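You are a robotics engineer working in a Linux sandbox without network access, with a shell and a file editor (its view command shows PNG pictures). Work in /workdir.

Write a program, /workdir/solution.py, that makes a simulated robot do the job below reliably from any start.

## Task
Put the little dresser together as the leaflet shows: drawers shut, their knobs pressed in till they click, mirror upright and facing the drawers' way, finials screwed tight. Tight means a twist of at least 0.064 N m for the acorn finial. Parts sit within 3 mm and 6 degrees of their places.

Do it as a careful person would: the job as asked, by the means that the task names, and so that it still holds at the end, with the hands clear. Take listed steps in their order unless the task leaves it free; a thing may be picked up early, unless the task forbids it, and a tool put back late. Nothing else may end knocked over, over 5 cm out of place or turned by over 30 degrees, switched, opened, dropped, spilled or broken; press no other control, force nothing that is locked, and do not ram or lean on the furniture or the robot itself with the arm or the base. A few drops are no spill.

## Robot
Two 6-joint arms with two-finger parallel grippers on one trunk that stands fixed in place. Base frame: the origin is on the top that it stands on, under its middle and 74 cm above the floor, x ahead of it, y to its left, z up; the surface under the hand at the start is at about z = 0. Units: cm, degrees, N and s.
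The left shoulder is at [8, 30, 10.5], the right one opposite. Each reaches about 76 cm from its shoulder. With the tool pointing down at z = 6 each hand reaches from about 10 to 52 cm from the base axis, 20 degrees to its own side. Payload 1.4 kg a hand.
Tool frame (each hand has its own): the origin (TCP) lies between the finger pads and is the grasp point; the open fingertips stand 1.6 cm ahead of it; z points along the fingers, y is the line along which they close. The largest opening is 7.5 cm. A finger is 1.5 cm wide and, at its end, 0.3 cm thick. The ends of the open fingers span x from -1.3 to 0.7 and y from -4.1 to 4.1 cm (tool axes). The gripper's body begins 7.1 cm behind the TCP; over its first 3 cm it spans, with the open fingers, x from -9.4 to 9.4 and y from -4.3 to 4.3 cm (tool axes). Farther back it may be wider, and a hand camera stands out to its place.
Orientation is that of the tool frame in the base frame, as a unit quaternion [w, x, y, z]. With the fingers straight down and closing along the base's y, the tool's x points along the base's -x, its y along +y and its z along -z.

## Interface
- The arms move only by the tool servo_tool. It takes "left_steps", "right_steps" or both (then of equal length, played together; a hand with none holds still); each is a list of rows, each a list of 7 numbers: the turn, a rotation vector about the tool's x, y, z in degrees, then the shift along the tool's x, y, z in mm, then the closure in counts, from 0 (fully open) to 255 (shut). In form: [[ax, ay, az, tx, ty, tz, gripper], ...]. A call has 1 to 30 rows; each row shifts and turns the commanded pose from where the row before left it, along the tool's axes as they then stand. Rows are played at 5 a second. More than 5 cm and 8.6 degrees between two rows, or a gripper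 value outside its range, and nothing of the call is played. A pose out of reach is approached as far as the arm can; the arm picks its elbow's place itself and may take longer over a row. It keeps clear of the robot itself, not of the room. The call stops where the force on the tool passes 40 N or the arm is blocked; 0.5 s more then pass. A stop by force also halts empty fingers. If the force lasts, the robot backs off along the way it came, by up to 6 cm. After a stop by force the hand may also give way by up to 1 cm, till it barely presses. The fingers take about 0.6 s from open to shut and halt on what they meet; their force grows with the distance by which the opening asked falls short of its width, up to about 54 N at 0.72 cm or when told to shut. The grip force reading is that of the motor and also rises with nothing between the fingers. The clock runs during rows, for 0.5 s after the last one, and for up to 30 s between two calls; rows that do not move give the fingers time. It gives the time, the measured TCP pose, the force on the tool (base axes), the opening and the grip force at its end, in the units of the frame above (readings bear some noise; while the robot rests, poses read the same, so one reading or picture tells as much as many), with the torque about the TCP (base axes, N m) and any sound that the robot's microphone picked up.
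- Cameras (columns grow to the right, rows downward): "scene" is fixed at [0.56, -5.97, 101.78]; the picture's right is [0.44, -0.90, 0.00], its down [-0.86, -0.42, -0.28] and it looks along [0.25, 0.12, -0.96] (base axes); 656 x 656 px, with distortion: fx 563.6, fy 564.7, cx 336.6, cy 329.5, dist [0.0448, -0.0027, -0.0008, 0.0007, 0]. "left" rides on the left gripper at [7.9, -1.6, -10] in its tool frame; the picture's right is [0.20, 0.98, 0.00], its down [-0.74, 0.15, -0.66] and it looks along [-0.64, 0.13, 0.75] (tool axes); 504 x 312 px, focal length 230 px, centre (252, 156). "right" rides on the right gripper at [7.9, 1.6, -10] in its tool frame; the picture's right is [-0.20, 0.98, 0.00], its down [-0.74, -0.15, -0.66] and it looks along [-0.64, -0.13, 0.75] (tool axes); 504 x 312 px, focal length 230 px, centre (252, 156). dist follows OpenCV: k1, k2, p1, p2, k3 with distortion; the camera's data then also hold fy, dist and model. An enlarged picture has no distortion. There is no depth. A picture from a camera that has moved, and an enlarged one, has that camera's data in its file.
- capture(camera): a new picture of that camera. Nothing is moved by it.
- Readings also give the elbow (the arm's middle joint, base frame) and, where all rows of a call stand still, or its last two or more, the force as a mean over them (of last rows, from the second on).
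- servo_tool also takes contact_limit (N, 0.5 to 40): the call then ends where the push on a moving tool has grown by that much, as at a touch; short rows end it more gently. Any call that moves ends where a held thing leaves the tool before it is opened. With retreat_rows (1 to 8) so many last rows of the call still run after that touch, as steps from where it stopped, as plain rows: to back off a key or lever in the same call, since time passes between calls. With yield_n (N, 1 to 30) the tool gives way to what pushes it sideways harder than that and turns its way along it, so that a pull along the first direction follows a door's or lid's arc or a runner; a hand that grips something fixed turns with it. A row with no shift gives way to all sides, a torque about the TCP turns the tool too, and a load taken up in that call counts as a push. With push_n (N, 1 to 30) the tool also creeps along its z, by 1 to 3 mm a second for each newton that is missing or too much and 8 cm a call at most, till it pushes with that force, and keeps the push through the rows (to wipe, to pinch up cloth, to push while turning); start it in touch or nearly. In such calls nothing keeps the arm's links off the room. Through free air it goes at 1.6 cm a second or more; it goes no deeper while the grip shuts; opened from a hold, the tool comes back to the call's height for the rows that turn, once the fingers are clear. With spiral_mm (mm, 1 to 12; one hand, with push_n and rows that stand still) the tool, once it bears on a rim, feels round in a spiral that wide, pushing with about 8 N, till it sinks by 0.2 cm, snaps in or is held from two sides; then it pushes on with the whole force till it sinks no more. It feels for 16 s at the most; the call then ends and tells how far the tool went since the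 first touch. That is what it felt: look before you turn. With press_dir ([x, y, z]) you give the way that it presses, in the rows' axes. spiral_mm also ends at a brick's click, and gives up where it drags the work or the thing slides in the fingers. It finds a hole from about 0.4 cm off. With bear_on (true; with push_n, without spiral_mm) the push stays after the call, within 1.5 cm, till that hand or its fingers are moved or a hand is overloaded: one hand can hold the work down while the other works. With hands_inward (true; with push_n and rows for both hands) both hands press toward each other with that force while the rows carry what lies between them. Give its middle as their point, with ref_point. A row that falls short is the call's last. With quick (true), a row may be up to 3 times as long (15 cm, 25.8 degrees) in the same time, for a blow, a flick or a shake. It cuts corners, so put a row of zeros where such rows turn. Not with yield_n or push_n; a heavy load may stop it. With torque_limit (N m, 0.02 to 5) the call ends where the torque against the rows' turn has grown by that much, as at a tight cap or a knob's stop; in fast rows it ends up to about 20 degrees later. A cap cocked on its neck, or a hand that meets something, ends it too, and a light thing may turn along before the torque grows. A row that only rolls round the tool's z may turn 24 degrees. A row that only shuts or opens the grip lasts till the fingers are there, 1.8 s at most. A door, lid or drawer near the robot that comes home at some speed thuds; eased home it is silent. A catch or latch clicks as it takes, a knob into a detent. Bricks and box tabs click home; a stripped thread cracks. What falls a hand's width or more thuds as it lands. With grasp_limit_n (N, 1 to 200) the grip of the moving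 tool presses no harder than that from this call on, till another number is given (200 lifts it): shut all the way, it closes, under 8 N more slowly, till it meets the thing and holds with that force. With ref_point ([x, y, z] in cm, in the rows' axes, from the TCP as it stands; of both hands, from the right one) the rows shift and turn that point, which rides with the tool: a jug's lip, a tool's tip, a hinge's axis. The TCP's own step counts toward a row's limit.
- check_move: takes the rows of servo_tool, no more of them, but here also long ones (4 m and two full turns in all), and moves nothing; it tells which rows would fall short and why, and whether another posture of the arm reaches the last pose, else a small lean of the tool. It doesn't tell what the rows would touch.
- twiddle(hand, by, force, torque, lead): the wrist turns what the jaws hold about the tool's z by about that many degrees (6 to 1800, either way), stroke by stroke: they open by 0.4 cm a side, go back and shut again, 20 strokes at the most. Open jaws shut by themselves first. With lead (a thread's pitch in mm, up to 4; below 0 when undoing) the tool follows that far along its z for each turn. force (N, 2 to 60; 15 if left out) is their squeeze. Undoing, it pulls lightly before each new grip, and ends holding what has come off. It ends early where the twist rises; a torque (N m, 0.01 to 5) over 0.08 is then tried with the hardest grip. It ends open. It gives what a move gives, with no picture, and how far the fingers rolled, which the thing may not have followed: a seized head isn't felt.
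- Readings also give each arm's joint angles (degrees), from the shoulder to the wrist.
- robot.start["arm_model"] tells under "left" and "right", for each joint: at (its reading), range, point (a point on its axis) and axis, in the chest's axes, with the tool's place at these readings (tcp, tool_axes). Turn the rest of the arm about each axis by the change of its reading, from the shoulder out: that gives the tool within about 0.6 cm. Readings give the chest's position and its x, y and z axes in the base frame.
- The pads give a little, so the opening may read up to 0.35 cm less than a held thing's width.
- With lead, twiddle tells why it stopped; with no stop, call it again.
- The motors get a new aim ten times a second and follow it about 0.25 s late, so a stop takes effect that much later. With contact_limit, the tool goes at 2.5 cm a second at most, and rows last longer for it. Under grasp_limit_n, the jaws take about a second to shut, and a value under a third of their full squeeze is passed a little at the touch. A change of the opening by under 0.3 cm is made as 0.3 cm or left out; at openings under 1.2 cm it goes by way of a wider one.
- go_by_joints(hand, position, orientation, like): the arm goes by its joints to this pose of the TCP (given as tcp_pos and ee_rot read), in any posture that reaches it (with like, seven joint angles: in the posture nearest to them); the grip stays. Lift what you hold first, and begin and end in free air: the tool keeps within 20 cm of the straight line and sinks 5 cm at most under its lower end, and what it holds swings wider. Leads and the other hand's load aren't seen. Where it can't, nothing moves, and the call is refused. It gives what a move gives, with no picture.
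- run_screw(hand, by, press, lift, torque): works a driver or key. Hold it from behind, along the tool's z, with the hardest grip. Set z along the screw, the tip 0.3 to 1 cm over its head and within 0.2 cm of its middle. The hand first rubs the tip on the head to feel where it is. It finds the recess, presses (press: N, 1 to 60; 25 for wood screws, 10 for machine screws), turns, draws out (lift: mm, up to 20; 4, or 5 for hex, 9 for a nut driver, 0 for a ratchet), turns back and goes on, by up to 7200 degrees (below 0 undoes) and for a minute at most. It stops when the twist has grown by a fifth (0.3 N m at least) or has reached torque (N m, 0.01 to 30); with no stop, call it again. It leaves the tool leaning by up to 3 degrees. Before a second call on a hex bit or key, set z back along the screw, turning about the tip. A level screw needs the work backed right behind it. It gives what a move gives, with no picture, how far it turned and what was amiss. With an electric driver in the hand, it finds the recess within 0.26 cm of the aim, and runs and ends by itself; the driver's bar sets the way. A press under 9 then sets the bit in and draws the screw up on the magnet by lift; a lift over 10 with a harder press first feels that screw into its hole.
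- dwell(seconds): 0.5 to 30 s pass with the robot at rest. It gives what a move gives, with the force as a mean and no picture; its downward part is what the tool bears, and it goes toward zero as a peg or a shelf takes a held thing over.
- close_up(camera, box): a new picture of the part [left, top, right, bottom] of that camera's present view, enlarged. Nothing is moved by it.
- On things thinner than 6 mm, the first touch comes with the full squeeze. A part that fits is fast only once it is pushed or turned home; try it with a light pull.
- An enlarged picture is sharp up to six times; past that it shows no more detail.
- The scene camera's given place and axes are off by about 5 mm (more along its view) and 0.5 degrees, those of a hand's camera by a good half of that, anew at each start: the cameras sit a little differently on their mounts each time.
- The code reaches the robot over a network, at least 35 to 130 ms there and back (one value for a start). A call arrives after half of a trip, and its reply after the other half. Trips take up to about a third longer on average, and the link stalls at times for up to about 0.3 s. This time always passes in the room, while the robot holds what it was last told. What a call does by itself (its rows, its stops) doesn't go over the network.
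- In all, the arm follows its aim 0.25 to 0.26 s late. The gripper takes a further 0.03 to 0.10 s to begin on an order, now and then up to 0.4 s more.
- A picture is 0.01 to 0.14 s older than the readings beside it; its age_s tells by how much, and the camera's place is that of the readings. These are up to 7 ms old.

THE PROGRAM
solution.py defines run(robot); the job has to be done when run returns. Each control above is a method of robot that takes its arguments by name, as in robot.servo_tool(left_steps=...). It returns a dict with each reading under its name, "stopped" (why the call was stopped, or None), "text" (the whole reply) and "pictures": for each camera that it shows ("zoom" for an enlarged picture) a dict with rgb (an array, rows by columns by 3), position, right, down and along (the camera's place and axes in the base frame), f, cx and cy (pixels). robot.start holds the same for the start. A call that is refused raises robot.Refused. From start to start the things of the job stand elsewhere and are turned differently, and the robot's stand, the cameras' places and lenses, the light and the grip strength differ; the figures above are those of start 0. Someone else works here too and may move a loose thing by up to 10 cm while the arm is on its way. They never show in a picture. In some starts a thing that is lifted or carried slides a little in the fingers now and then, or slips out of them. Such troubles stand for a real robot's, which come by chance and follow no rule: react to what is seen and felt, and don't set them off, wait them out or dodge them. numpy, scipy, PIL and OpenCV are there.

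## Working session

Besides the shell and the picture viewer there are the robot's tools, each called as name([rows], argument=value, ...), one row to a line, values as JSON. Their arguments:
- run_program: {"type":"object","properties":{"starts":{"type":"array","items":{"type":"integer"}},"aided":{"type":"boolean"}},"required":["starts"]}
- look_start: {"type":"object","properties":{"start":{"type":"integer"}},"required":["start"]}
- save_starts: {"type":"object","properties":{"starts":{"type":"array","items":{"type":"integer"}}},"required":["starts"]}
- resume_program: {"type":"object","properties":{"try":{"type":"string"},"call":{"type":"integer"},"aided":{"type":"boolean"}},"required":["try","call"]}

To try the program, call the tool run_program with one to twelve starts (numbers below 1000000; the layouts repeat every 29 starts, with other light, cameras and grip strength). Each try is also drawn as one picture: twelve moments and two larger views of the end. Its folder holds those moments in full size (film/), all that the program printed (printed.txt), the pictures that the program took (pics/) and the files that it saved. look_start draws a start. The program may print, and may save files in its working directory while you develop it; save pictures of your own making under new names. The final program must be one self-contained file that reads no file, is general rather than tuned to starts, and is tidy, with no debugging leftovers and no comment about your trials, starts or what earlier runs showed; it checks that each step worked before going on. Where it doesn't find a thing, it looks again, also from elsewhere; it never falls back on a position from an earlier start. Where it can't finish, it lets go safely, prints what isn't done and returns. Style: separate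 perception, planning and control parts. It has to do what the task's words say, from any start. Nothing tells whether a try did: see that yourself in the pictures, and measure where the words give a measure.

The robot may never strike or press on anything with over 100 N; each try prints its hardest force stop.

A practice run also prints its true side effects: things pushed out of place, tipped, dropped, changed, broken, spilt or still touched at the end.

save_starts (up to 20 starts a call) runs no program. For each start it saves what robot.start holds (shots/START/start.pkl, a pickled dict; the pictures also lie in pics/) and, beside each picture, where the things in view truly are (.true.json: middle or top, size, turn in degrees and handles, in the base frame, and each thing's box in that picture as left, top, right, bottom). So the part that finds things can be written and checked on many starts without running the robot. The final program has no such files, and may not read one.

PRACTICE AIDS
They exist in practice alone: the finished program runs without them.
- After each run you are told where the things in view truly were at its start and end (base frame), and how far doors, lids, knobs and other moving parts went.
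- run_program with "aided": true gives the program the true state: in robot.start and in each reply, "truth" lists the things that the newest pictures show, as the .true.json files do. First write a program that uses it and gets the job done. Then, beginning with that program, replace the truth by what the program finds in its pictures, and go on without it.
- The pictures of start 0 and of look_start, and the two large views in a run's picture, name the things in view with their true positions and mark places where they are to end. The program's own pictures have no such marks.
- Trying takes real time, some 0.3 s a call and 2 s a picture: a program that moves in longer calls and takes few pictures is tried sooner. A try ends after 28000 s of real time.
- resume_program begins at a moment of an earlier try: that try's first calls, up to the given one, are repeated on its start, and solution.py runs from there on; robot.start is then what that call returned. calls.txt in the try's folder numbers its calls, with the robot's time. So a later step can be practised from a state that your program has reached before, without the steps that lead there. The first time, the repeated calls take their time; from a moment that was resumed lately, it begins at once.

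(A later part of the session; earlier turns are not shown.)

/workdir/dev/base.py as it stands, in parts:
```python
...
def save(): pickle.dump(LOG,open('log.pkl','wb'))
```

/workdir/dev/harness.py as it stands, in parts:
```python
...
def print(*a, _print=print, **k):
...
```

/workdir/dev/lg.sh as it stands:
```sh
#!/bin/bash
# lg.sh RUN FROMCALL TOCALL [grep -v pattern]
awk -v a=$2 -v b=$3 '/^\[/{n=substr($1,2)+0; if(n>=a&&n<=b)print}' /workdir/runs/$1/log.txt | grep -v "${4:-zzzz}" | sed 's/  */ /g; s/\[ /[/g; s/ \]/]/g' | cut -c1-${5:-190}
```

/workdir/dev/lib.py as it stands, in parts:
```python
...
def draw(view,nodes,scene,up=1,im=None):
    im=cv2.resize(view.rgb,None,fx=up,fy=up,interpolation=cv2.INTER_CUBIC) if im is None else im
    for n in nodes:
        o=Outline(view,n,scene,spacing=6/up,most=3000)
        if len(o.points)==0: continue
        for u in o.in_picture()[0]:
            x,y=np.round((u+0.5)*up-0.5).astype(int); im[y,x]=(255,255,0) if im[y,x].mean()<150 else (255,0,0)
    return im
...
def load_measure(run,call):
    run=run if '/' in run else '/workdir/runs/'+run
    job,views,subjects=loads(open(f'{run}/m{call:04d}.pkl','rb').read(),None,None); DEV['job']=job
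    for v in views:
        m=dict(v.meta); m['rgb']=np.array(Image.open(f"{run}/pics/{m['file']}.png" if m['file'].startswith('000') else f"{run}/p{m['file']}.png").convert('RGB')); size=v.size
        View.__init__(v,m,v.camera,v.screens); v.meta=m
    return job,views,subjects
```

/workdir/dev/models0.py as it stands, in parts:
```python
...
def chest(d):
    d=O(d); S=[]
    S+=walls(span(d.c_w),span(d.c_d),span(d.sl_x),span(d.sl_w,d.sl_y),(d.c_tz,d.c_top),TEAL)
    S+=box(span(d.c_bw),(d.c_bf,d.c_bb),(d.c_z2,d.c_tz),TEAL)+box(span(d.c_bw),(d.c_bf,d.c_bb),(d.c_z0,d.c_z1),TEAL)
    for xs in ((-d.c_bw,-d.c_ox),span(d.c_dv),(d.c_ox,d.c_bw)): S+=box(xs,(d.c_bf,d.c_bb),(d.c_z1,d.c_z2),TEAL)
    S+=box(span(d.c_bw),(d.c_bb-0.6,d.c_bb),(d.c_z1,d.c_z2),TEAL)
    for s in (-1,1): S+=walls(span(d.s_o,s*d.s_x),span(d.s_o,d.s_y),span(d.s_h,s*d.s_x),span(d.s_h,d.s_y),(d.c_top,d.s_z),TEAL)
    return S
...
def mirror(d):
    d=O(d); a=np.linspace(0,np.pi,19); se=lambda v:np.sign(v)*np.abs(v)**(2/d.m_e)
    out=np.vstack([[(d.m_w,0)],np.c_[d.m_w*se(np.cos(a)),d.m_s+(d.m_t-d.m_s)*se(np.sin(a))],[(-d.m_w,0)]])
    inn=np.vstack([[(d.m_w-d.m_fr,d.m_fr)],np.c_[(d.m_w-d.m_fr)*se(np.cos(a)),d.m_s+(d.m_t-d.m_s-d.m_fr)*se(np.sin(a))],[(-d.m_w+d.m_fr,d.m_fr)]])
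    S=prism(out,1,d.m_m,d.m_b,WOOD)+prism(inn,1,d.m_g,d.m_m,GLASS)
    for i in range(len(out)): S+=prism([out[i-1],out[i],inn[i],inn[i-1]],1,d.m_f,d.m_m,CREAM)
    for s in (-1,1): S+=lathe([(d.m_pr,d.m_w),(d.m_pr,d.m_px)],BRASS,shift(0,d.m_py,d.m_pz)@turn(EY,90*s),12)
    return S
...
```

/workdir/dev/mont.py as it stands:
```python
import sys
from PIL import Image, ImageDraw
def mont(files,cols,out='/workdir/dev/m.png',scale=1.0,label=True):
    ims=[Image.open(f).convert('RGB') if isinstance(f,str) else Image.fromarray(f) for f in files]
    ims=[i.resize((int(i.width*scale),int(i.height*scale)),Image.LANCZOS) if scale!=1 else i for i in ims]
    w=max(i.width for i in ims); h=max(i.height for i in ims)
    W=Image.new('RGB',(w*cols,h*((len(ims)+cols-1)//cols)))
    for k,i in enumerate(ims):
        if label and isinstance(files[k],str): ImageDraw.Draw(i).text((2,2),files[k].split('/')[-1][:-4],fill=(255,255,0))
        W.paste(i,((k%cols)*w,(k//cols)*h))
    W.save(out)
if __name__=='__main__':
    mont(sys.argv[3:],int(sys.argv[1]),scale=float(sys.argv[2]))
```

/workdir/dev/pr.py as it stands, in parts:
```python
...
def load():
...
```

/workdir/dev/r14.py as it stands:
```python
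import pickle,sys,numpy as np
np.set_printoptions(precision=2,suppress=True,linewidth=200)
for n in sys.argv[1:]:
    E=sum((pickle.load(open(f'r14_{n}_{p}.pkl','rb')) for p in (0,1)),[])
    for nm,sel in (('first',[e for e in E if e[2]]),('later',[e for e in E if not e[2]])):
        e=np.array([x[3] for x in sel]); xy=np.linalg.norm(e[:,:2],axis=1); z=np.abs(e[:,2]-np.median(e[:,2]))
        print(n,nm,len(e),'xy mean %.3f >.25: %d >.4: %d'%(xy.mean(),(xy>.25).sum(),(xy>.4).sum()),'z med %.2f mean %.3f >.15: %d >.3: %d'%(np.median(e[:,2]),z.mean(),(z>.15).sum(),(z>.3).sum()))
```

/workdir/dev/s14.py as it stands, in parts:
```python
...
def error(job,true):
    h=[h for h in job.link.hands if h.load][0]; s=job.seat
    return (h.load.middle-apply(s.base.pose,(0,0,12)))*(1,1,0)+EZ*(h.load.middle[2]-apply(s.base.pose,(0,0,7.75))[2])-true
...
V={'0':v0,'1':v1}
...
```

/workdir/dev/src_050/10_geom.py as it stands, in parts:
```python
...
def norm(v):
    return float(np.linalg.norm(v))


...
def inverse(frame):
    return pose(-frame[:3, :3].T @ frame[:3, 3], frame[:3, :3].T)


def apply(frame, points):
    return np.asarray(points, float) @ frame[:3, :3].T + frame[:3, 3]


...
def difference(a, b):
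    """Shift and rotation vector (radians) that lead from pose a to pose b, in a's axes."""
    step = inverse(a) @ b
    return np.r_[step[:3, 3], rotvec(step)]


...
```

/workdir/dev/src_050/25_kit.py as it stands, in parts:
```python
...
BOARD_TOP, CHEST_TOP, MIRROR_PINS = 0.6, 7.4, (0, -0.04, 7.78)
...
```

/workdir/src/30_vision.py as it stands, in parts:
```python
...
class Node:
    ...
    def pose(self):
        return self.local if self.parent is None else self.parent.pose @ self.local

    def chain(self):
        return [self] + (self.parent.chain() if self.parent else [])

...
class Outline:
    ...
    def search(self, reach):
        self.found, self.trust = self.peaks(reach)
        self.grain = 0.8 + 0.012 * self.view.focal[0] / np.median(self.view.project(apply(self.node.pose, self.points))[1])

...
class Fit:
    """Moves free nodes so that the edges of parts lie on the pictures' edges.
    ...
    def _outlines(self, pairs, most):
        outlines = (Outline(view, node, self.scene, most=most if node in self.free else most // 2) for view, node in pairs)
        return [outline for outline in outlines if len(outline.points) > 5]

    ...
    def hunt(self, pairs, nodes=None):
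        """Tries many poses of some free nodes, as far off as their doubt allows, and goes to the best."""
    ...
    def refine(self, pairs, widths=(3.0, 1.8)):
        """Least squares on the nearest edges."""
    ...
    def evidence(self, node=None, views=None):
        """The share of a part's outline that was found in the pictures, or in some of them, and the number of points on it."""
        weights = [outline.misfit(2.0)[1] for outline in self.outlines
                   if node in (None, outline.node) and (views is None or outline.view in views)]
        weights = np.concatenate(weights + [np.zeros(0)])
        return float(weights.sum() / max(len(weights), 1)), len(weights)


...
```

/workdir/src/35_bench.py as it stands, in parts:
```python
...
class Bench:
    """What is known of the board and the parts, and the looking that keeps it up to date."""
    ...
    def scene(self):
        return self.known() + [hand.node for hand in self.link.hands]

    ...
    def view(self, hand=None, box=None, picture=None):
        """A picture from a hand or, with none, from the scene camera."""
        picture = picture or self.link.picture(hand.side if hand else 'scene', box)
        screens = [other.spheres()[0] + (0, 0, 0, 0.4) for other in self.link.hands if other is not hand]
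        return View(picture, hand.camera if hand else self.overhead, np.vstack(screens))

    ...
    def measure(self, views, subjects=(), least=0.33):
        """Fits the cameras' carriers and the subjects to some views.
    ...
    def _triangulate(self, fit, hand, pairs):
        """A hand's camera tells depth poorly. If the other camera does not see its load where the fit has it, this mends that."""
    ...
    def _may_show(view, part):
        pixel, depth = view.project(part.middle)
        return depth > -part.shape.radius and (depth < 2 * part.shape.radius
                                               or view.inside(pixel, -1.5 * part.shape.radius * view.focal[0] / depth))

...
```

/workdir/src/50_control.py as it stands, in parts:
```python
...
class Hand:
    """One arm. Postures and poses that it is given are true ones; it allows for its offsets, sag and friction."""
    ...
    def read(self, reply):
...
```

```bash
cd /workdir/dev; sleep 20; cat o0.txt; python3 r14.py 0 1; python3 - <<'E'
import pickle,numpy as np
np.set_printoptions(precision=2,suppress=True,linewidth=200)
L=lambda n: sum((pickle.load(open(f'r14_{n}_{p}.pkl','rb')) for p in (0,1)),[])
for a,b in zip(L(0),L(1)):
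    if max(np.linalg.norm(a[3][:2]),np.linalg.norm(b[3][:2]))>0.36 or max(abs(a[3][2]-.06),abs(b[3][2]-.06))>0.28:
        print(a[0],a[1],'F' if a[2] else ' ',a[3],' '.join('%.2f/%d'%e for e in a[4]),'|',b[3],' '.join('%.2f'%e[0] for e in b[4]))
E
```

```text
0 155 244s
1 155 132s
0 first 41 xy mean 0.156 >.25: 7 >.4: 4 z med 0.06 mean 0.101 >.15: 4 >.3: 1
0 later 269 xy mean 0.152 >.25: 44 >.4: 19 z med 0.06 mean 0.072 >.15: 34 >.3: 6
1 first 41 xy mean 0.159 >.25: 5 >.4: 3 z med 0.07 mean 0.109 >.15: 7 >.3: 3
1 later 269 xy mean 0.149 >.25: 40 >.4: 19 z med 0.06 mean 0.074 >.15: 34 >.3: 8
048_start12 841   [-0.46  0.37 -0.61] 0.80/108 0.24/220 0.17/86 0.66/218 | [-0.56  0.33 -0.35] 0.77 0.22 0.27 0.67
048_start17 654   [-0.06 -0.    0.03] 0.76/155 0.80/90 0.71/157 0.82/104 | [ 0.26 -0.03 -0.25] 0.75 0.58 0.21 0.85
048_start17 877   [-0.32 -0.22 -0.18] 0.73/172 0.73/146 0.50/114 0.12/123 | [ 0.13 -0.08  0.04] 0.73 0.70 0.48 0.14
048_start17 889   [-0.29 -0.22 -0.08] 0.77/179 0.74/147 0.55/115 0.07/116 | [-0.29 -0.23 -0.08] 0.77 0.73 0.55 0.07
048_start17 900   [-0.48 -0.19 -0.19] 0.77/159 0.70/111 0.13/65 0.24/32 | [-0.58 -0.26 -0.25] 0.75 0.70 0.44 0.22
048_start19 638   [-0.09  0.03  0.51] 0.80/175 0.39/101 0.72/167 0.56/128 | [-0.08  0.01  0.51] 0.82 0.39 0.72 0.56
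/048_start7 858   [-0.26  0.28  0.15] 0.75/172 0.24/143 0.72/116 0.66/156 | [-0.17  0.21  0.14] 0.76 0.31 0.73 0.66
/048_start7 868   [-0.13  0.05  0.06] 0.75/177 0.42/191 0.74/117 0.64/172 | [-0.52  0.26  0.18] 0.75 0.20 0.74 0.66
/050_start2 864 F [-0.06  0.05  0.15] 0.82/175 0.67/243 0.61/196 0.72/302 | [-0.5  -0.21 -0.11] 0.77 0.73 0.63 0.26
050_start25 591 F [-0.66  0.01  0.01] 0.70/183 0.65/289 0.32/192 0.76/178 | [ 0.04 -0.05 -0.36] 0.82 0.38 0.79 0.62
050_start26 1031 F [-0.39  0.19  0.15] 0.77/283 0.30/347 0.63/100 0.65/232 | [-0.39  0.19  0.15] 0.77 0.30 0.63 0.65
050_start26 1041   [-0.42  0.26  0.28] 0.79/197 0.16/104 0.79/96 0.69/184 | [-0.42  0.23  0.27] 0.80 0.17 0.78 0.65
050_start26 1052   [-0.3   0.23  0.19] 0.79/194 0.21/145 0.79/107 0.68/172 | [-0.3   0.24  0.19] 0.78 0.21 0.78 0.70
050_start27 692   [-0.39 -0.47  0.23] 0.85/158 0.31/180 0.73/111 0.60/158 | [-0.37 -0.43  0.31] 0.84 0.32 0.74 0.58
050_start27 702   [-0.35 -0.6   0.21] 0.85/153 0.26/163 0.76/118 0.61/181 | [-0.35 -0.59  0.18] 0.86 0.31 0.78 0.59
050_start27 715   [-0.45 -0.71  0.22] 0.84/157 0.28/133 0.77/116 0.65/173 | [-0.46 -0.72  0.23] 0.85 0.30 0.77 0.65
050_start27 725   [-0.56 -0.71  0.3 ] 0.80/159 0.27/125 0.79/112 0.63/191 | [-0.55 -0.69  0.3 ] 0.80 0.28 0.79 0.63
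050_start27 936   [-0.04  0.05  0.59] 0.77/177 0.43/152 0.82/111 0.43/76 | [-0.05  0.07  0.67] 0.77 0.42 0.83 0.43
050_start28 821 F [-0.35 -0.12 -0.02] 0.76/180 0.80/209 0.13/95 0.60/244 | [ 0.   -0.01  0.08] 0.76 0.74 0.64 0.60
050_start28 900   [-0.39 -0.14 -0.09] 0.79/178 0.82/141 0.27/101 0.60/152 | [-0.39 -0.13 -0.08] 0.79 0.84 0.28 0.61
/050_start9 908   [-0.42 -0.16 -0.19] 0.81/169 0.81/149 0.53/101 0.22/142 | [-0.28 -0.13 -0.13] 0.83 0.81 0.53 0.20
/050_start9 920   [-0.23 -0.22 -0.1 ] 0.82/145 0.85/133 0.59/107 0.20/121 | [-0.31 -0.24 -0.14] 0.79 0.85 0.59 0.20
/048_start0 670 F [-0.8   0.33  2.12] 0.70/190 0.00/0 0.68/171 0.00/0 | [-2.16 -0.37  1.89] 0.69 0.45 0.71 0.28
048_start12 836   [-0.39  0.4  -0.61] 0.81/117 0.32/200 0.19/88 0.66/217 | [-0.46  0.39 -0.54] 0.81 0.30 0.28 0.61
048_start12 845   [-0.38  0.39 -0.55] 0.82/136 0.27/144 0.26/91 0.70/182 | [-0.51  0.53 -0.46] 0.83 0.23 0.27 0.69
048_start17 893   [-0.51 -0.15 -0.17] 0.72/170 0.75/112 0.54/96 0.22/77 | [-0.4  -0.12 -0.12] 0.73 0.77 0.52 0.10
048_start19 633 F [-0.02  0.02  0.11] 0.81/244 0.70/305 0.71/186 0.63/244 | [ 0.06  0.02 -0.47] 0.80 0.50 0.70 0.48
/048_start7 844   [-0.27  0.15  0.13] 0.71/173 0.28/182 0.67/113 0.61/175 | [-0.41  0.19  0.18] 0.72 0.21 0.70 0.66
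/048_start7 865   [-0.33  0.18  0.17] 0.73/176 0.18/121 0.72/120 0.64/174 | [-0.2   0.14  0.16] 0.77 0.24 0.75 0.63
050_start26 1036   [-0.46  0.29  0.25] 0.83/191 0.19/96 0.82/98 0.65/173 | [-0.43  0.28  0.24] 0.82 0.18 0.82 0.65
050_start26 1046   [-0.45  0.28  0.23] 0.80/192 0.14/126 0.69/105 0.68/189 | [-0.28  0.15  0.19] 0.81 0.18 0.79 0.71
050_start26 1059   [-0.29  0.21  0.22] 0.76/194 0.20/162 0.77/93 0.72/206 | [-0.2   0.15  0.19] 0.78 0.26 0.78 0.73
050_start27 687 F [-0.43 -0.51  0.27] 0.83/225 0.29/263 0.69/125 0.64/241 | [-0.09 -0.02  0.12] 0.85 0.51 0.70 0.67
050_start27 696   [-0.16 -0.27  0.17] 0.85/160 0.33/192 0.71/107 0.56/166 | [-0.34 -0.52  0.26] 0.86 0.30 0.73 0.60
050_start27 709   [-0.43 -0.63  0.24] 0.86/154 0.29/152 0.71/118 0.68/186 | [-0.43 -0.62  0.24] 0.86 0.30 0.71 0.67
050_start27 722   [-0.56 -0.73  0.29] 0.81/157 0.30/127 0.76/118 0.62/183 | [-0.56 -0.73  0.29] 0.81 0.29 0.76 0.62
050_start27 729   [-0.58 -0.69  0.28] 0.82/147 0.30/123 0.80/134 0.63/144 | [-0.59 -0.68  0.27] 0.82 0.30 0.79 0.64
050_start27 896   [-0.06  0.06  0.23] 0.74/178 0.62/171 0.80/118 0.44/98 | [-0.06  0.13  0.35] 0.75 0.62 0.81 0.26
050_start27 932   [-0.05 -0.01  0.45] 0.78/165 0.42/144 0.80/112 0.43/77 | [-0.05  0.05  0.36] 0.77 0.49 0.80 0.41
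050_start28 906   [-0.07  0.13  0.08] 0.59/156 0.82/147 0.59/102 0.60/126 | [-0.38  0.   -0.09] 0.77 0.86 0.29 0.61
/050_start9 890   [-0.38 -0.13 -0.13] 0.79/170 0.81/141 0.51/101 0.20/148 | [-0.28 -0.08 -0.07] 0.82 0.85 0.53 0.18
/050_start9 903   [-0.38 -0.13 -0.09] 0.81/171 0.87/145 0.52/99 0.19/157 | [-0.03 -0.05  0.06] 0.82 0.76 0.53 0.59
/050_start9 913   [-0.37 -0.16 -0.16] 0.83/169 0.84/149 0.57/96 0.20/158 | [-0.37 -0.16 -0.16] 0.83 0.85 0.56 0.20
/050_start9 927   [-0.36 -0.22 -0.08] 0.85/178 0.87/150 0.58/107 0.22/158 | [-0.25 -0.2  -0.02] 0.84 0.86 0.61 0.19
```

```bash
cd /workdir/dev; cat > v14.py <<'E'
def make(sig,rot,nomirror=False,rounds=1):
    def mend(self,fit,hand_,pairs):
        if hand_ is not self.link.hands[1] and any(v.camera is self.link.hands[1].camera for v,_ in pairs): return
        chief=self.chief; hands=self.link.hands; loads=[h.load for h in hands]
        def shares():
            found=[fit.evidence(part,[view for view,_ in pairs if view.camera is hand.camera]) for hand in hands for part in chief]
            return [share for share,count in found if count>=30] or [1]
        for k in range(rounds):
            before,frames=shares(),[n.local for n in fit.free]
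            if min(before)>0.55: return
            for hand in sorted(hands,key=lambda hand: bool(hand.load)):
                cov=hand.node.cov
                hand.node.cov=cov+np.diag([(sig*(1+k))**2]*3+[np.radians(rot)**2]*3)
                Fit([hand.node],self.scene()).hunt([(view,part) for view,part in pairs if part in chief and (part is hand.load)!=(view.camera is hand.camera) and (hand.load or part not in loads)])
                hand.node.cov=cov
            if nomirror: fit.refine([(v,p) for v,p in pairs if p in chief],(3.0,))
            fit.refine(pairs)
            if np.mean(shares())<np.mean(before):
                for n,f in zip(fit.free,frames): n.local=f
                fit.refine(pairs,(1.8,))
    def v(job,views,subj):
        old=Bench._triangulate; Bench._triangulate=mend; job.bench.chief=subj[:2]
        try: job.bench.measure(views,subj)
        finally: Bench._triangulate=old
    return v
V['2']=make(0.35,0.0); V['3']=make(0.35,0.0,True); V['4']=make(0.3,0.5,True,2)
E
cat > go14.sh <<'E'
python3 s14.py 0 $* > o0.txt 2>&1 &
python3 s14.py 1 $* > o1.txt 2>&1; wait; cat o0.txt o1.txt | cut -c1-200 | head; python3 r14.py $*
E
bash go14.sh 2 3
```

```text
2 155 280s
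3 155 266s
2 155 246s
3 155 262s
2 first 41 xy mean 0.146 >.25: 5 >.4: 4 z med 0.06 mean 0.083 >.15: 2 >.3: 2
2 later 269 xy mean 0.165 >.25: 55 >.4: 19 z med 0.05 mean 0.065 >.15: 27 >.3: 3
3 first 41 xy mean 0.137 >.25: 6 >.4: 3 z med 0.06 mean 0.087 >.15: 2 >.3: 2
3 later 269 xy mean 0.166 >.25: 56 >.4: 24 z med 0.05 mean 0.066 >.15: 29 >.3: 4
```

```bash
cd /workdir/dev; cat > c14.py <<'E'
import pickle,sys,numpy as np
np.set_printoptions(precision=2,suppress=True,linewidth=200)
L=lambda n: sum((pickle.load(open(f'r14_{n}_{p}.pkl','rb')) for p in (0,1)),[])
for a,b in sorted(zip(L(sys.argv[1]),L(sys.argv[2])),key=lambda x:x[0][:2]):
    if np.linalg.norm(b[3][:2])>0.36 or abs(b[3][2]-.06)>0.28:
        print(a[0],a[1],'F' if a[2] else ' ',a[3],' '.join('%.2f'%e[0] for e in a[4]),'|',b[3],' '.join('%.2f'%e[0] for e in b[4]))
E
python3 c14.py 0 2
```

```text
/048_start0 670 F [-0.8   0.33  2.12] 0.70 0.00 0.68 0.00 | [-0.8   0.33  2.12] 0.70 0.00 0.68 0.00
/048_start7 858   [-0.26  0.28  0.15] 0.75 0.24 0.72 0.66 | [-0.39  0.34  0.18] 0.75 0.20 0.73 0.65
/050_start9 890   [-0.38 -0.13 -0.13] 0.79 0.81 0.51 0.20 | [-0.38 -0.13 -0.13] 0.79 0.81 0.48 0.21
/050_start9 903   [-0.38 -0.13 -0.09] 0.81 0.87 0.52 0.19 | [-0.38 -0.13 -0.09] 0.81 0.87 0.52 0.19
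/050_start9 908   [-0.42 -0.16 -0.19] 0.81 0.81 0.53 0.22 | [-0.42 -0.16 -0.19] 0.81 0.81 0.52 0.22
/050_start9 913   [-0.37 -0.16 -0.16] 0.83 0.84 0.57 0.20 | [-0.38 -0.16 -0.16] 0.83 0.84 0.57 0.20
/050_start9 927   [-0.36 -0.22 -0.08] 0.85 0.87 0.58 0.22 | [-0.37 -0.23 -0.08] 0.85 0.86 0.60 0.22
048_start12 836   [-0.39  0.4  -0.61] 0.81 0.32 0.19 0.66 | [-0.43  0.41 -0.39] 0.82 0.27 0.36 0.66
048_start12 845   [-0.38  0.39 -0.55] 0.82 0.27 0.26 0.70 | [ 0.11  0.77 -0.7 ] 0.83 0.26 0.25 0.70
048_start17 877   [-0.32 -0.22 -0.18] 0.73 0.73 0.50 0.12 | [-0.31 -0.21 -0.17] 0.73 0.74 0.49 0.10
048_start17 889   [-0.29 -0.22 -0.08] 0.77 0.74 0.55 0.07 | [-0.29 -0.22 -0.07] 0.77 0.74 0.55 0.07
048_start17 893   [-0.51 -0.15 -0.17] 0.72 0.75 0.54 0.22 | [-0.51 -0.15 -0.17] 0.72 0.76 0.53 0.23
048_start17 900   [-0.48 -0.19 -0.19] 0.77 0.70 0.13 0.24 | [-0.45 -0.19 -0.18] 0.78 0.70 0.23 0.28
048_start17 905   [-0.11  0.03  0.03] 0.82 0.77 0.67 0.00 | [-0.11 -0.37  0.03] 0.79 0.34 0.67 0.00
048_start19 638   [-0.09  0.03  0.51] 0.80 0.39 0.72 0.56 | [-0.09  0.04  0.51] 0.80 0.39 0.71 0.56
050_start25 591 F [-0.66  0.01  0.01] 0.70 0.65 0.32 0.76 | [-0.6   0.02  0.03] 0.72 0.66 0.34 0.75
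050_start25 610   [-0.    0.01  0.03] 0.78 0.67 0.65 0.72 | [-0.38  0.05 -0.01] 0.81 0.72 0.31 0.72
050_start26 1031 F [-0.39  0.19  0.15] 0.77 0.30 0.63 0.65 | [-0.38  0.13  0.14] 0.77 0.30 0.64 0.67
050_start26 1036   [-0.46  0.29  0.25] 0.83 0.19 0.82 0.65 | [-0.45  0.28  0.25] 0.83 0.19 0.83 0.66
050_start26 1041   [-0.42  0.26  0.28] 0.79 0.16 0.79 0.69 | [-0.33  0.19  0.25] 0.80 0.19 0.80 0.70
050_start26 1046   [-0.45  0.28  0.23] 0.80 0.14 0.69 0.68 | [-0.31  0.2   0.2 ] 0.81 0.17 0.79 0.71
050_start27 687 F [-0.43 -0.51  0.27] 0.83 0.29 0.69 0.64 | [-0.65 -0.84  0.37] 0.83 0.22 0.69 0.61
050_start27 692   [-0.39 -0.47  0.23] 0.85 0.31 0.73 0.60 | [-0.56 -0.72  0.31] 0.83 0.29 0.73 0.60
050_start27 696   [-0.16 -0.27  0.17] 0.85 0.33 0.71 0.56 | [-0.48 -0.71  0.32] 0.86 0.30 0.69 0.61
050_start27 702   [-0.35 -0.6   0.21] 0.85 0.26 0.76 0.61 | [-0.36 -0.61  0.21] 0.86 0.25 0.77 0.60
050_start27 709   [-0.43 -0.63  0.24] 0.86 0.29 0.71 0.68 | [-0.43 -0.63  0.24] 0.86 0.29 0.72 0.67
050_start27 715   [-0.45 -0.71  0.22] 0.84 0.28 0.77 0.65 | [-0.46 -0.72  0.22] 0.85 0.29 0.76 0.65
050_start27 722   [-0.56 -0.73  0.29] 0.81 0.30 0.76 0.62 | [-0.48 -0.63  0.26] 0.81 0.28 0.76 0.64
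050_start27 725   [-0.56 -0.71  0.3 ] 0.80 0.27 0.79 0.63 | [-0.56 -0.71  0.3 ] 0.80 0.29 0.79 0.63
050_start27 729   [-0.58 -0.69  0.28] 0.82 0.30 0.80 0.63 | [-0.6  -0.7   0.28] 0.82 0.30 0.79 0.63
050_start28 896   [-0.1   0.01  0.05] 0.62 0.79 0.68 0.61 | [-0.39 -0.1  -0.08] 0.78 0.83 0.25 0.61
050_start28 900   [-0.39 -0.14 -0.09] 0.79 0.82 0.27 0.60 | [-0.39 -0.14 -0.09] 0.79 0.82 0.28 0.61
050_start28 926   [-0.09  0.1   0.11] 0.59 0.78 0.73 0.57 | [-0.38 -0.01 -0.  ] 0.78 0.83 0.21 0.56
```

```bash
cd /workdir/dev; cat ov.py; cat > ov2.py <<'E'
from lib import *
ims=[]
for a in sys.argv[1:]:
    r,c=a.split('@'); job,views,subj=load_measure(r,int(c)); job.bench.measure(views,subj)
    for v in views[-2:]:
        im=draw(v,subj,job.bench.scene(),up=1.3); ims.append(im)
h=min(i.shape[0] for i in ims); w=min(i.shape[1] for i in ims)
Image.fromarray(np.vstack([np.hstack([i[:h,:w] for i in ims[k:k+2]]) for k in range(0,len(ims),2)])).save('m.png')
E
python3 ov2.py 050_start27@709 050_start26@1041 050_start9@903
```

```text
from lib import *
# ov.py RUN CALL[,CALL..] [up] [cols] [raw]
DEV['verbose']=True
ims=[]; up=float(sys.argv[3]) if len(sys.argv)>3 else 1
for c in sys.argv[2].split(','):
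    job,views,subs=load_measure(sys.argv[1],int(c)); B=job.bench
    B.measure(views,subs)
    for v in views:
        im=cv2.resize(v.rgb,None,fx=up,fy=up,interpolation=cv2.INTER_CUBIC)
        if 'raw' not in sys.argv: im=draw(v,B.known(),B.scene(),up,im)
        cv2.putText(im,v.meta['file'],(3,12),0,0.45,(0,255,255)); ims.append(im)
mont(ims,int(sys.argv[4]) if len(sys.argv)>4 else 2,'/workdir/dev/m.png')
```

View /workdir/dev/m.png

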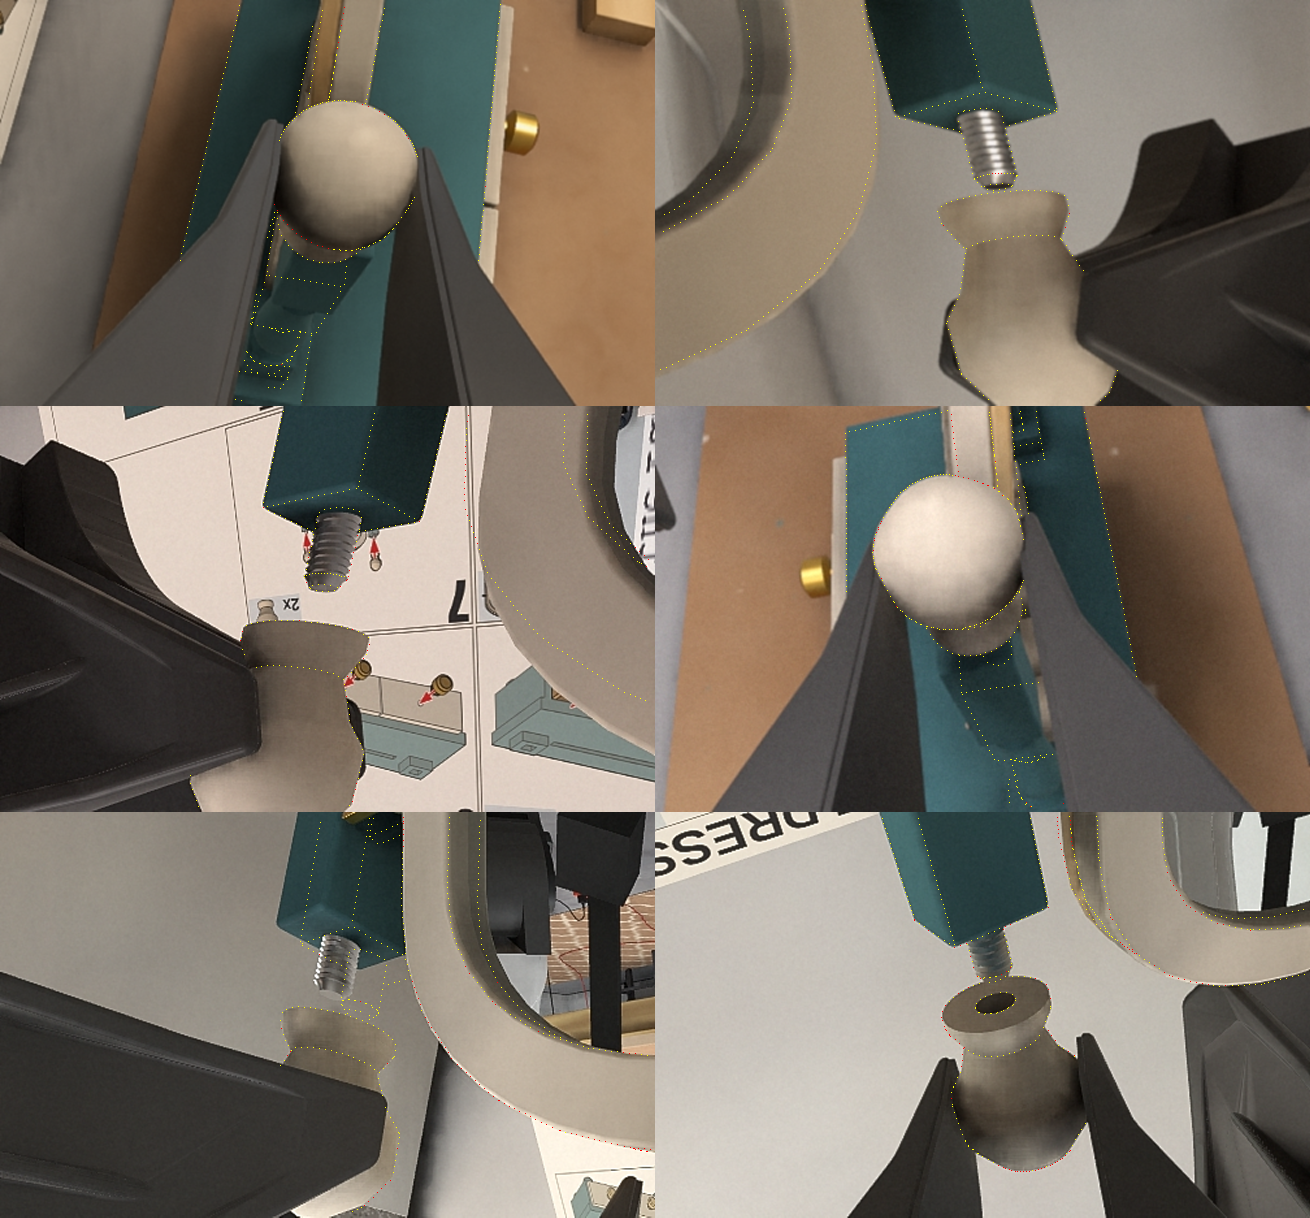

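```bash
cd /workdir/dev; cat > v14.py <<'E'
def make(leave,wide,tri=True):
    def v(job,views,subj):
        b=job.bench; hands=job.link.hands; carriers=[h.node for h in hands]
        parts=list(subj)+[p for p in (b.board,b.chest) if p not in subj]
        out={'m':[b.mirror],'mc':[b.mirror,b.chest,b.board]+[p for p in b.posts if p is not subj[1]],'':[]}[leave]
        if wide:
            for h in hands:
                h.node.cov=wide*h.node.cov
        pairs=[(v,p) for v in views for p in parts if b._may_show(v,p) and p not in out]
        fit=Fit(carriers+[p for p in subj if p is not b.mirror or not leave],b.scene())
        for c in carriers: fit.hunt([(v,p) for v,p in pairs if c in v.camera.chain() and c not in p.chain()],[c])
        for p in fit.free[2:]: fit.hunt([(v,s) for v,s in pairs if p in s.chain()],[p])
        fit.refine(pairs)
        for h in hands: b._triangulate(fit,h,pairs)
        b.last_fit=fit
    return v
V['c']=make('m',6); V['d']=make('mc',6); V['e']=make('',6); V['f']=make('mc',0)
E
bash go14.sh c d f
```

```text
c 155 126s
d 155 106s
f 155 79s
c 155 111s
d 155 100s
f 155 84s
c first 41 xy mean 0.156 >.25: 8 >.4: 3 z med 0.06 mean 0.088 >.15: 3 >.3: 2
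c later 269 xy mean 0.163 >.25: 49 >.4: 24 z med 0.05 mean 0.081 >.15: 37 >.3: 6
d first 41 xy mean 0.161 >.25: 8 >.4: 4 z med 0.07 mean 0.128 >.15: 8 >.3: 6
d later 269 xy mean 0.154 >.25: 45 >.4: 22 z med 0.05 mean 0.080 >.15: 32 >.3: 8
f first 41 xy mean 0.173 >.25: 6 >.4: 4 z med 0.06 mean 0.142 >.15: 7 >.3: 4
f later 269 xy mean 0.144 >.25: 36 >.4: 17 z med 0.05 mean 0.068 >.15: 26 >.3: 9
```

```bash
cd /workdir/dev; cat > p14.py <<'E'
import pickle,sys,numpy as np,itertools
np.set_printoptions(precision=2,suppress=True,linewidth=200)
L=lambda n: sum((pickle.load(open(f'r14_{n}_{p}.pkl','rb')) for p in (0,1)),[])
A={n:L(n) for n in '0123cdf'}
sc=lambda e: np.mean([s for s,c in e[4] if c>=30]); mn=lambda e: min([s for s,c in e[4] if c>=30])
def rep(nm,sel):
    s=nm.ljust(8)
    for f in (1,0):
        e=np.array([x[3] for x in sel if x[2]==f]); xy=np.linalg.norm(e[:,:2],axis=1); z=np.abs(e[:,2]-.06)
        s+=' | xy %.3f >.25 %2d >.4 %2d z %.3f >.15 %2d >.3 %d'%(np.median(xy),(xy>.25).sum(),(xy>.4).sum(),np.median(z),(z>.15).sum(),(z>.3).sum())
    print(s)
for combo in ['0','01','0c','0d','0f','1f','01f','0cd','01cdf','0123cdf']:
    rep(combo,[max(es,key=sc) for es in zip(*[A[n] for n in combo])])
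rep('oracle',[min(es,key=lambda e:np.linalg.norm(e[3]-(0,0,.06))) for es in zip(*A.values())])
for es in sorted(zip(*A.values()),key=lambda x:x[0][:2]):
    b=max(es,key=sc)
    if np.linalg.norm(b[3][:2])>0.3:
        o=min(es,key=lambda e:np.linalg.norm(e[3]-(0,0,.06))); print(b[0],b[1],b[2]*1,b[3],' '.join('%.2f'%e[0] for e in b[4]),'|',o[3],' '.join('%.2f'%e[0] for e in o[4]))
E
python3 p14.py
```

```text
0        | xy 0.083 >.25  7 >.4  4 z 0.035 >.15  4 >.3 1 | xy 0.099 >.25 44 >.4 19 z 0.035 >.15 35 >.3 6
01       | xy 0.072 >.25  2 >.4  2 z 0.024 >.15  4 >.3 2 | xy 0.094 >.25 35 >.4 19 z 0.033 >.15 33 >.3 7
0c       | xy 0.082 >.25  5 >.4  3 z 0.035 >.15  2 >.3 1 | xy 0.093 >.25 34 >.4 16 z 0.031 >.15 29 >.3 5
0d       | xy 0.079 >.25  4 >.4  3 z 0.028 >.15  4 >.3 3 | xy 0.087 >.25 31 >.4 16 z 0.030 >.15 26 >.3 4
0f       | xy 0.072 >.25  3 >.4  3 z 0.024 >.15  4 >.3 2 | xy 0.091 >.25 32 >.4 16 z 0.030 >.15 26 >.3 7
1f       | xy 0.072 >.25  4 >.4  2 z 0.021 >.15  4 >.3 3 | xy 0.092 >.25 35 >.4 15 z 0.032 >.15 27 >.3 9
01f      | xy 0.072 >.25  2 >.4  2 z 0.023 >.15  3 >.3 2 | xy 0.091 >.25 32 >.4 17 z 0.030 >.15 25 >.3 7
0cd      | xy 0.080 >.25  4 >.4  3 z 0.035 >.15  2 >.3 1 | xy 0.087 >.25 31 >.4 16 z 0.030 >.15 27 >.3 4
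01cdf    | xy 0.079 >.25  2 >.4  2 z 0.031 >.15  2 >.3 1 | xy 0.086 >.25 28 >.4 15 z 0.028 >.15 24 >.3 5
0123cdf  | xy 0.074 >.25  2 >.4  2 z 0.028 >.15  1 >.3 1 | xy 0.082 >.25 27 >.4 14 z 0.028 >.15 22 >.3 2
oracle   | xy 0.062 >.25  2 >.4  2 z 0.018 >.15  1 >.3 1 | xy 0.079 >.25 22 >.4 11 z 0.027 >.15 15 >.3 2
/048_start0 670 1 [-0.8   0.33  2.12] 0.70 0.00 0.68 0.00 | [-0.37  0.18  0.82] 0.71 0.47 0.68 0.27
/048_start7 844 0 [-0.32  0.16  0.17] 0.72 0.22 0.72 0.66 | [-0.27  0.14  0.14] 0.71 0.30 0.69 0.60
/050_start9 887 0 [-0.34 -0.05 -0.09] 0.83 0.85 0.19 0.57 | [-0.2  -0.02 -0.03] 0.83 0.85 0.23 0.22
/050_start9 913 0 [-0.38 -0.16 -0.16] 0.83 0.84 0.57 0.20 | [-0.37 -0.16 -0.16] 0.83 0.85 0.56 0.20
/050_start9 920 0 [-0.23 -0.22 -0.1 ] 0.82 0.85 0.59 0.20 | [-0.23 -0.22 -0.1 ] 0.82 0.85 0.59 0.20
048_start11 925 0 [-0.29 -0.07 -0.06] 0.77 0.77 0.72 0.34 | [-0.28 -0.07 -0.05] 0.77 0.77 0.72 0.33
048_start12 836 0 [-0.42  0.42 -0.37] 0.82 0.27 0.35 0.67 | [-0.42  0.42 -0.37] 0.82 0.27 0.35 0.67
048_start12 845 0 [ 0.11  0.77 -0.69] 0.83 0.27 0.26 0.69 | [-0.38  0.39 -0.55] 0.82 0.27 0.26 0.70
048_start17 864 0 [-0.32 -0.11 -0.05] 0.79 0.73 0.22 0.28 | [-0.1  -0.05 -0.21] 0.78 0.52 0.44 0.29
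048_start17 877 0 [-0.41 -0.25 -0.22] 0.73 0.70 0.50 0.20 | [ 0.13 -0.08  0.04] 0.73 0.70 0.48 0.14
048_start17 889 0 [-0.29 -0.22 -0.08] 0.77 0.75 0.55 0.07 | [-0.29 -0.22 -0.07] 0.77 0.74 0.55 0.07
048_start17 893 0 [-0.51 -0.15 -0.17] 0.72 0.76 0.53 0.23 | [-0.4  -0.12 -0.12] 0.73 0.77 0.52 0.10
048_start17 900 0 [-0.45 -0.19 -0.18] 0.78 0.70 0.23 0.28 | [-0.45 -0.19 -0.18] 0.78 0.70 0.23 0.28
048_start17 910 0 [-0.29 -0.1  -0.1 ] 0.76 0.76 0.18 0.00 | [-0.26 -0.1  -0.08] 0.77 0.75 0.15 0.00
050_start26 1031 1 [-0.38  0.13  0.14] 0.77 0.30 0.64 0.67 | [-0.38  0.13  0.14] 0.77 0.30 0.64 0.67
050_start27 692 0 [-0.37 -0.43  0.31] 0.84 0.32 0.74 0.58 | [-0.35 -0.42  0.3 ] 0.84 0.31 0.75 0.58
050_start27 696 0 [-0.42 -0.65  0.3 ] 0.87 0.34 0.73 0.62 | [-0.16 -0.27  0.17] 0.85 0.33 0.71 0.56
050_start27 702 0 [-0.35 -0.59  0.18] 0.86 0.31 0.78 0.59 | [-0.31 -0.57 -0.03] 0.86 0.33 0.78 0.52
050_start27 709 0 [-0.43 -0.63  0.24] 0.86 0.29 0.72 0.67 | [-0.43 -0.61  0.24] 0.86 0.29 0.69 0.67
050_start27 715 0 [-0.46 -0.72  0.23] 0.85 0.30 0.77 0.65 | [-0.45 -0.71  0.22] 0.84 0.28 0.77 0.65
050_start27 722 0 [-0.48 -0.63  0.26] 0.81 0.28 0.76 0.64 | [-0.34 -0.47  0.31] 0.82 0.30 0.78 0.58
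050_start27 725 0 [-0.55 -0.7   0.29] 0.81 0.28 0.79 0.64 | [-0.55 -0.69  0.3 ] 0.80 0.28 0.79 0.63
050_start27 729 0 [-0.55 -0.65  0.26] 0.83 0.28 0.82 0.63 | [-0.55 -0.65  0.26] 0.83 0.28 0.82 0.63
```

```bash
cd /workdir/dev; cat > d1.py <<'E'
from s14 import *
r,c=sys.argv[1].split('@'); true=[t for rr,cc,f,t in C if rr.endswith(r) and cc==int(c)][0]
job,views,subj=load_measure(r,int(c)); b=job.bench; H=[h for h in job.link.hands if h.load][0]; W=H.other
def sh(tag):
    f=Fit([H.node],b.scene()); f.outlines=f._outlines([(v,p) for v in views for p in subj[:2]+[b.mirror]],320)
    for o in f.outlines: o.search(10)
    print(tag,error(job,true),[ '%.2f/%d'%f.evidence(p,[v for v in views if v.camera is k.camera]) for k in (H,W) for p in subj[:2]+[b.mirror]],'W',W.pose[:3,3],'post',apply(subj[1].pose,(0,0,15)))
print('cov',np.sqrt(np.diag(W.node.cov)),np.sqrt(np.diag(H.node.cov)),'far',norm(W.camera.pose[:3,3]-job.seat.entry),[v.focal[0] for v in views])
sh('prior')
for sig in (0.35,0.6):
    p=W.node.local; cov=W.node.cov; W.node.cov=cov+np.diag([sig**2]*3+[0]*3)
    Fit([W.node],b.scene()).hunt([(v,subj[1]) for v in views if v.camera is W.camera]); sh('hunt %.2f'%sig)
    Fit([W.node],b.scene()).refine([(v,subj[1]) for v in views if v.camera is W.camera]); sh('refine')
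    W.node.cov=cov; W.node.local=p
E
python3 d1.py 050_start9@913; python3 d1.py 048_start17@889;  python3 d1.py 050_start9@887; dev=1 ./lg.sh 050_start9 872 892 'glide|near|TRUE' 220
```

```text
cov [0.05 0.03 0.05 0.   0.   0.  ] [0.1  0.11 0.05 0.   0.   0.  ] far 17.493898017307387 [np.float64(653.6), np.float64(565.0)]
prior [-0.41 -0.11 -0.18] ['0.81/160', '0.35/150', '0.45/160', '0.50/95', '0.16/157', '0.54/134'] W [39.74  4.21 26.77] post [36.14 -3.32 22.12]
hunt 0.35 [-0.41 -0.11 -0.18] ['0.81/160', '0.35/150', '0.44/160', '0.16/106', '0.57/131', '0.19/133'] W [40.13  4.35 27.  ] post [36.14 -3.32 22.12]
refine [-0.41 -0.11 -0.18] ['0.81/160', '0.35/150', '0.45/160', '0.14/112', '0.59/133', '0.20/133'] W [40.1   4.45 27.04] post [36.14 -3.32 22.12]
hunt 0.60 [-0.41 -0.11 -0.18] ['0.81/160', '0.35/150', '0.45/160', '0.17/113', '0.57/131', '0.16/131'] W [40.12  4.38 27.02] post [36.14 -3.32 22.12]
refine [-0.41 -0.11 -0.18] ['0.81/160', '0.35/150', '0.45/160', '0.14/111', '0.59/134', '0.21/135'] W [40.09  4.48 27.06] post [36.14 -3.32 22.12]
cov [0.08 0.06 0.09 0.   0.   0.  ] [0.16 0.1  0.08 0.   0.01 0.  ] far 21.864287623282703 [np.float64(803.8), np.float64(575.9)]
prior [-0.21 -0.2  -0.04] ['0.75/160', '0.70/147', '0.13/160', '0.30/119', '0.03/112', '0.07/93'] W [41.8  -1.21 30.95] post [ 37.98 -10.05  22.25]
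hunt 0.35 [-0.21 -0.2  -0.04] ['0.75/160', '0.70/147', '0.13/160', '0.16/118', '0.24/106', '0.08/102'] W [41.44 -1.22 31.01] post [ 37.98 -10.05  22.25]
refine [-0.21 -0.2  -0.04] ['0.75/160', '0.70/147', '0.13/160', '0.16/117', '0.24/106', '0.07/99'] W [41.45 -1.21 31.01] post [ 37.98 -10.05  22.25]
hunt 0.60 [-0.21 -0.2  -0.04] ['0.75/160', '0.70/147', '0.13/160', '0.15/122', '0.22/107', '0.06/94'] W [41.44 -1.86 31.29] post [ 37.98 -10.05  22.25]
refine [-0.21 -0.2  -0.04] ['0.75/160', '0.70/147', '0.13/160', '0.18/125', '0.24/108', '0.06/93'] W [41.45 -1.92 31.28] post [ 37.98 -10.05  22.25]
cov [0.1 0.1 0.1 0.  0.  0. ] [0.16 0.16 0.11 0.01 0.   0.01] far 17.3189690358491 [np.float64(651.8), np.float64(572.0)]
prior [-0.19 -0.04  0.07] ['0.82/160', '0.70/148', '0.42/160', '0.16/95', '0.22/155', '0.45/160'] W [39.63  4.08 26.82] post [36.14 -3.19 22.17]
hunt 0.35 [-0.19 -0.04  0.07] ['0.82/160', '0.70/148', '0.42/160', '0.22/100', '0.39/144', '0.19/141'] W [40.21  4.51 26.78] post [36.14 -3.19 22.17]
refine [-0.19 -0.04  0.07] ['0.82/160', '0.70/148', '0.42/160', '0.22/100', '0.39/147', '0.19/138'] W [40.21  4.53 26.77] post [36.14 -3.19 22.17]
hunt 0.60 [-0.19 -0.04  0.07] ['0.82/160', '0.70/148', '0.42/160', '0.25/112', '0.52/127', '0.15/157'] W [40.18  4.63 27.18] post [36.14 -3.19 22.17]
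refine [-0.19 -0.04  0.07] ['0.82/160', '0.70/148', '0.42/160', '0.22/113', '0.58/125', '0.12/156'] W [40.15  4.8  27.26] post [36.14 -3.19 22.17]
[872 1501s] glide right want [0.05 2.06 3.02 -4.69 -0.08 -0.07] left [-0.15 0.2 -0.31 0.29 0.03 0.23] err [0.04 -0.07 0.05]
[873 1503s] gap right 0 20 -> 2.29 15.8
[874 1505s] glide right want [-0. -1.27 -2.26 3.53 0. 0.] left [-0.11 -0.2 0.07 -0.46 -0.02 0.01] err [0.18 -0.04 0.01]
[875 1506s] glide right want [-0.11 -1.39 -2.7 3.51 -0.02 0.01] left [-0.02 0. 0.03 -0.39 -0.02 0.01] err [0.15 -0. -0.04]
[877 1512s] travel right to [35.54 -4.12 26.04] q [52. -23. 44. -110. -28. -2.] left [-0.09 -0.09 -0.25 -0.98 -0.21 0.41] cpu 0.1
[879 1519s] travel left to [39.76 4.29 27.25] q [-35. 10. -23. -31. -10. -10.] left [0.49 0.44 -1.32 0.32 -1.47 -0.96] cpu 0.1
[883 1519s] measure 4 finial ev 0.56/327 mv 0.38/0.4 post ev 0.55/475 mv 0.32/2.2 chest ev 0.00/0 mv 0.28/0.3 ABSENT post ev 0.00/0 mv 0.23/0.3 ABSENT mirror ev 0.51/1024 mv 1.43/8.3 hands 0.53/0.9 0.39/0.5 cpu 0.8
[883 1519s] check finial in -1.24 tip -1.24 aside [-0.5 -0.2 0.] turn [1. -0.5 1.5]
[884 1522s] glide right want [2.11 1.86 0.39 -1.59 -3.57 0.55] left [-0.04 0.03 -0.07 0.65 -0. 0.25] err [0. -0.07 -0.2]
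[885 1524s] glide right want [-0.04 0.03 -0.07 0.65 -0. 0.25] left [-0.04 0.13 -0.07 0.14 0. -0.16] err [0.03 0.02 -0.08]
[887 1524s] measure 2 finial ev 0.58/270 mv 0.25/0.5 post ev 0.54/295 mv 0.06/0.4 chest ev 0.00/0 mv 0.04/0.2 ABSENT post ev 0.00/0 mv 0.04/0.2 ABSENT mirror ev 0.54/494 mv 0.14/0.8 hands 0.13/0.2 0.18/0.3 cpu 0.4
[887 1524s] check finial in -0.27 tip -0.27 aside [-0.04 0.14 0.] turn [-0.5 0.5 0.4]
[888 1526s] glide right want [-0.02 0.27 0.19 -1.06 -0.4 -0.17] left [-0.02 -0.12 0.1 -0.23 -0.01 0.12] err [-0. -0.04 0.08]
[890 1526s] measure 2 finial ev 0.68/273 mv 0.10/0.2 post ev 0.51/292 mv 0.09/0.5 chest ev 0.00/0 mv 0.07/0.3 ABSENT post ev 0.00/0 mv 0.08/0.3 ABSENT mirror ev 0.61/457 mv 0.12/0.6 hands 0.04/0.2 0.07/0.2 cpu 0.3
[890 1526s] check finial in -0.33 tip -0.33 aside [0.04 0.12 0.] turn [-0.3 0.2 0.3]
[891 1529s] glide right want [-0.14 0.33 1.14 -1.71 -0.12 -0.19] left [0.18 -0.07 0.08 0.2 0.07 0.19] err [-0.11 0.06 -0.1]
[892 1532s] TRUE mirror [([36.2, 4.9, 18.6], 11)]
[892 1532s] press right [-0.1 -0. -1.5] (0.1, 14) moved [-0.23 -0.07 0.02] turned [0.1 -0.1 0.1]
```

```bash
cd /workdir/dev; cat > d2.py <<'E'
exec(open('d1.py').read().split("print('cov'")[0])
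b._triangulate=lambda *a: None; covs=[h.node.cov for h in (H,W)]; learn=Hand.learn; Hand.learn=lambda *a: None
b.measure(views,subj); fit=b.last_fit; sh('fit'); chief=subj[:2]
pairs=[(v,p) for v in views for p in subj+[b.board] if b._may_show(v,p)]
W.node.cov=covs[1]+np.diag([.35**2]*3+[0]*3)
Fit([W.node],b.scene()).hunt([(v,subj[1]) for v in views if v.camera is W.camera]); sh('W')
H.node.cov=covs[0]+np.diag([.35**2]*3+[0]*3)
Fit([H.node],b.scene()).hunt([(v,p) for v in views for p in chief if (p is H.load)!=(v.camera is H.camera)]); sh('H')
fit.refine([(v,p) for v,p in pairs if p in chief],(3.0,)); sh('ref')
fit.refine(pairs); sh('ref all')
print('mirror',np.degrees(difference(b.chest.pose,b.mirror.pose)[3:]),apply(inverse(b.chest.pose),apply(b.mirror.pose,MIRROR_PINS)),'post',np.degrees(difference(b.chest.pose,subj[1].pose)[3:]))
E
python3 d2.py 050_start9@913; python3 d2.py 050_start9@887
```

```text
fit [-0.37 -0.16 -0.16] ['0.83/160', '0.85/149', '0.61/160', '0.57/94', '0.20/157', '0.66/139'] W [39.74  4.2  26.77] post [36.13 -3.24 22.11]
W [-0.37 -0.16 -0.16] ['0.83/160', '0.85/149', '0.61/160', '0.15/113', '0.56/135', '0.20/136'] W [40.11  4.47 27.01] post [36.13 -3.24 22.11]
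H [-0.36 -0.17 -0.15] ['0.83/160', '0.83/147', '0.60/160', '0.16/110', '0.56/135', '0.20/136'] W [40.11  4.47 27.01] post [36.13 -3.24 22.11]
ref [-0.33 -0.15 -0.18] ['0.69/160', '0.84/150', '0.52/160', '0.14/109', '0.57/141', '0.29/141'] W [39.81  4.23 26.83] post [35.76 -3.26 22.03]
ref all [-0.23 -0.13 -0.12] ['0.78/160', '0.83/152', '0.61/160', '0.16/103', '0.56/142', '0.45/133'] W [39.8   4.21 26.82] post [35.75 -3.26 22.01]
mirror [-10.97   0.28  -0.46] [ 0.05  2.08 18.3 ] post [ -0.65   1.77 178.96]
fit [-0.31 -0.05 -0.08] ['0.82/160', '0.85/150', '0.50/160', '0.17/103', '0.22/144', '0.59/133'] W [39.76  4.12 26.77] post [36.05 -3.22 22.18]
W [-0.31 -0.05 -0.08] ['0.82/160', '0.85/150', '0.51/160', '0.17/112', '0.59/116', '0.17/156'] W [40.03  4.78 27.29] post [36.05 -3.22 22.18]
H [-0.33 -0.04 -0.09] ['0.82/160', '0.82/155', '0.50/160', '0.17/112', '0.59/115', '0.17/156'] W [40.03  4.78 27.29] post [36.05 -3.22 22.18]
ref [-0.38 -0.06 -0.12] ['0.81/160', '0.86/148', '0.22/160', '0.16/112', '0.56/116', '0.18/160'] W [39.95  4.25 26.94] post [35.84 -3.24 22.09]
ref all [-0.27 -0.05 -0.07] ['0.81/160', '0.85/153', '0.50/160', '0.22/117', '0.53/121', '0.30/139'] W [39.96  4.21 26.87] post [35.84 -3.27 22.09]
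mirror [-9.73  0.32 -0.38] [ 0.13  2.08 18.28] post [ -1.15   2.52 178.49]
```

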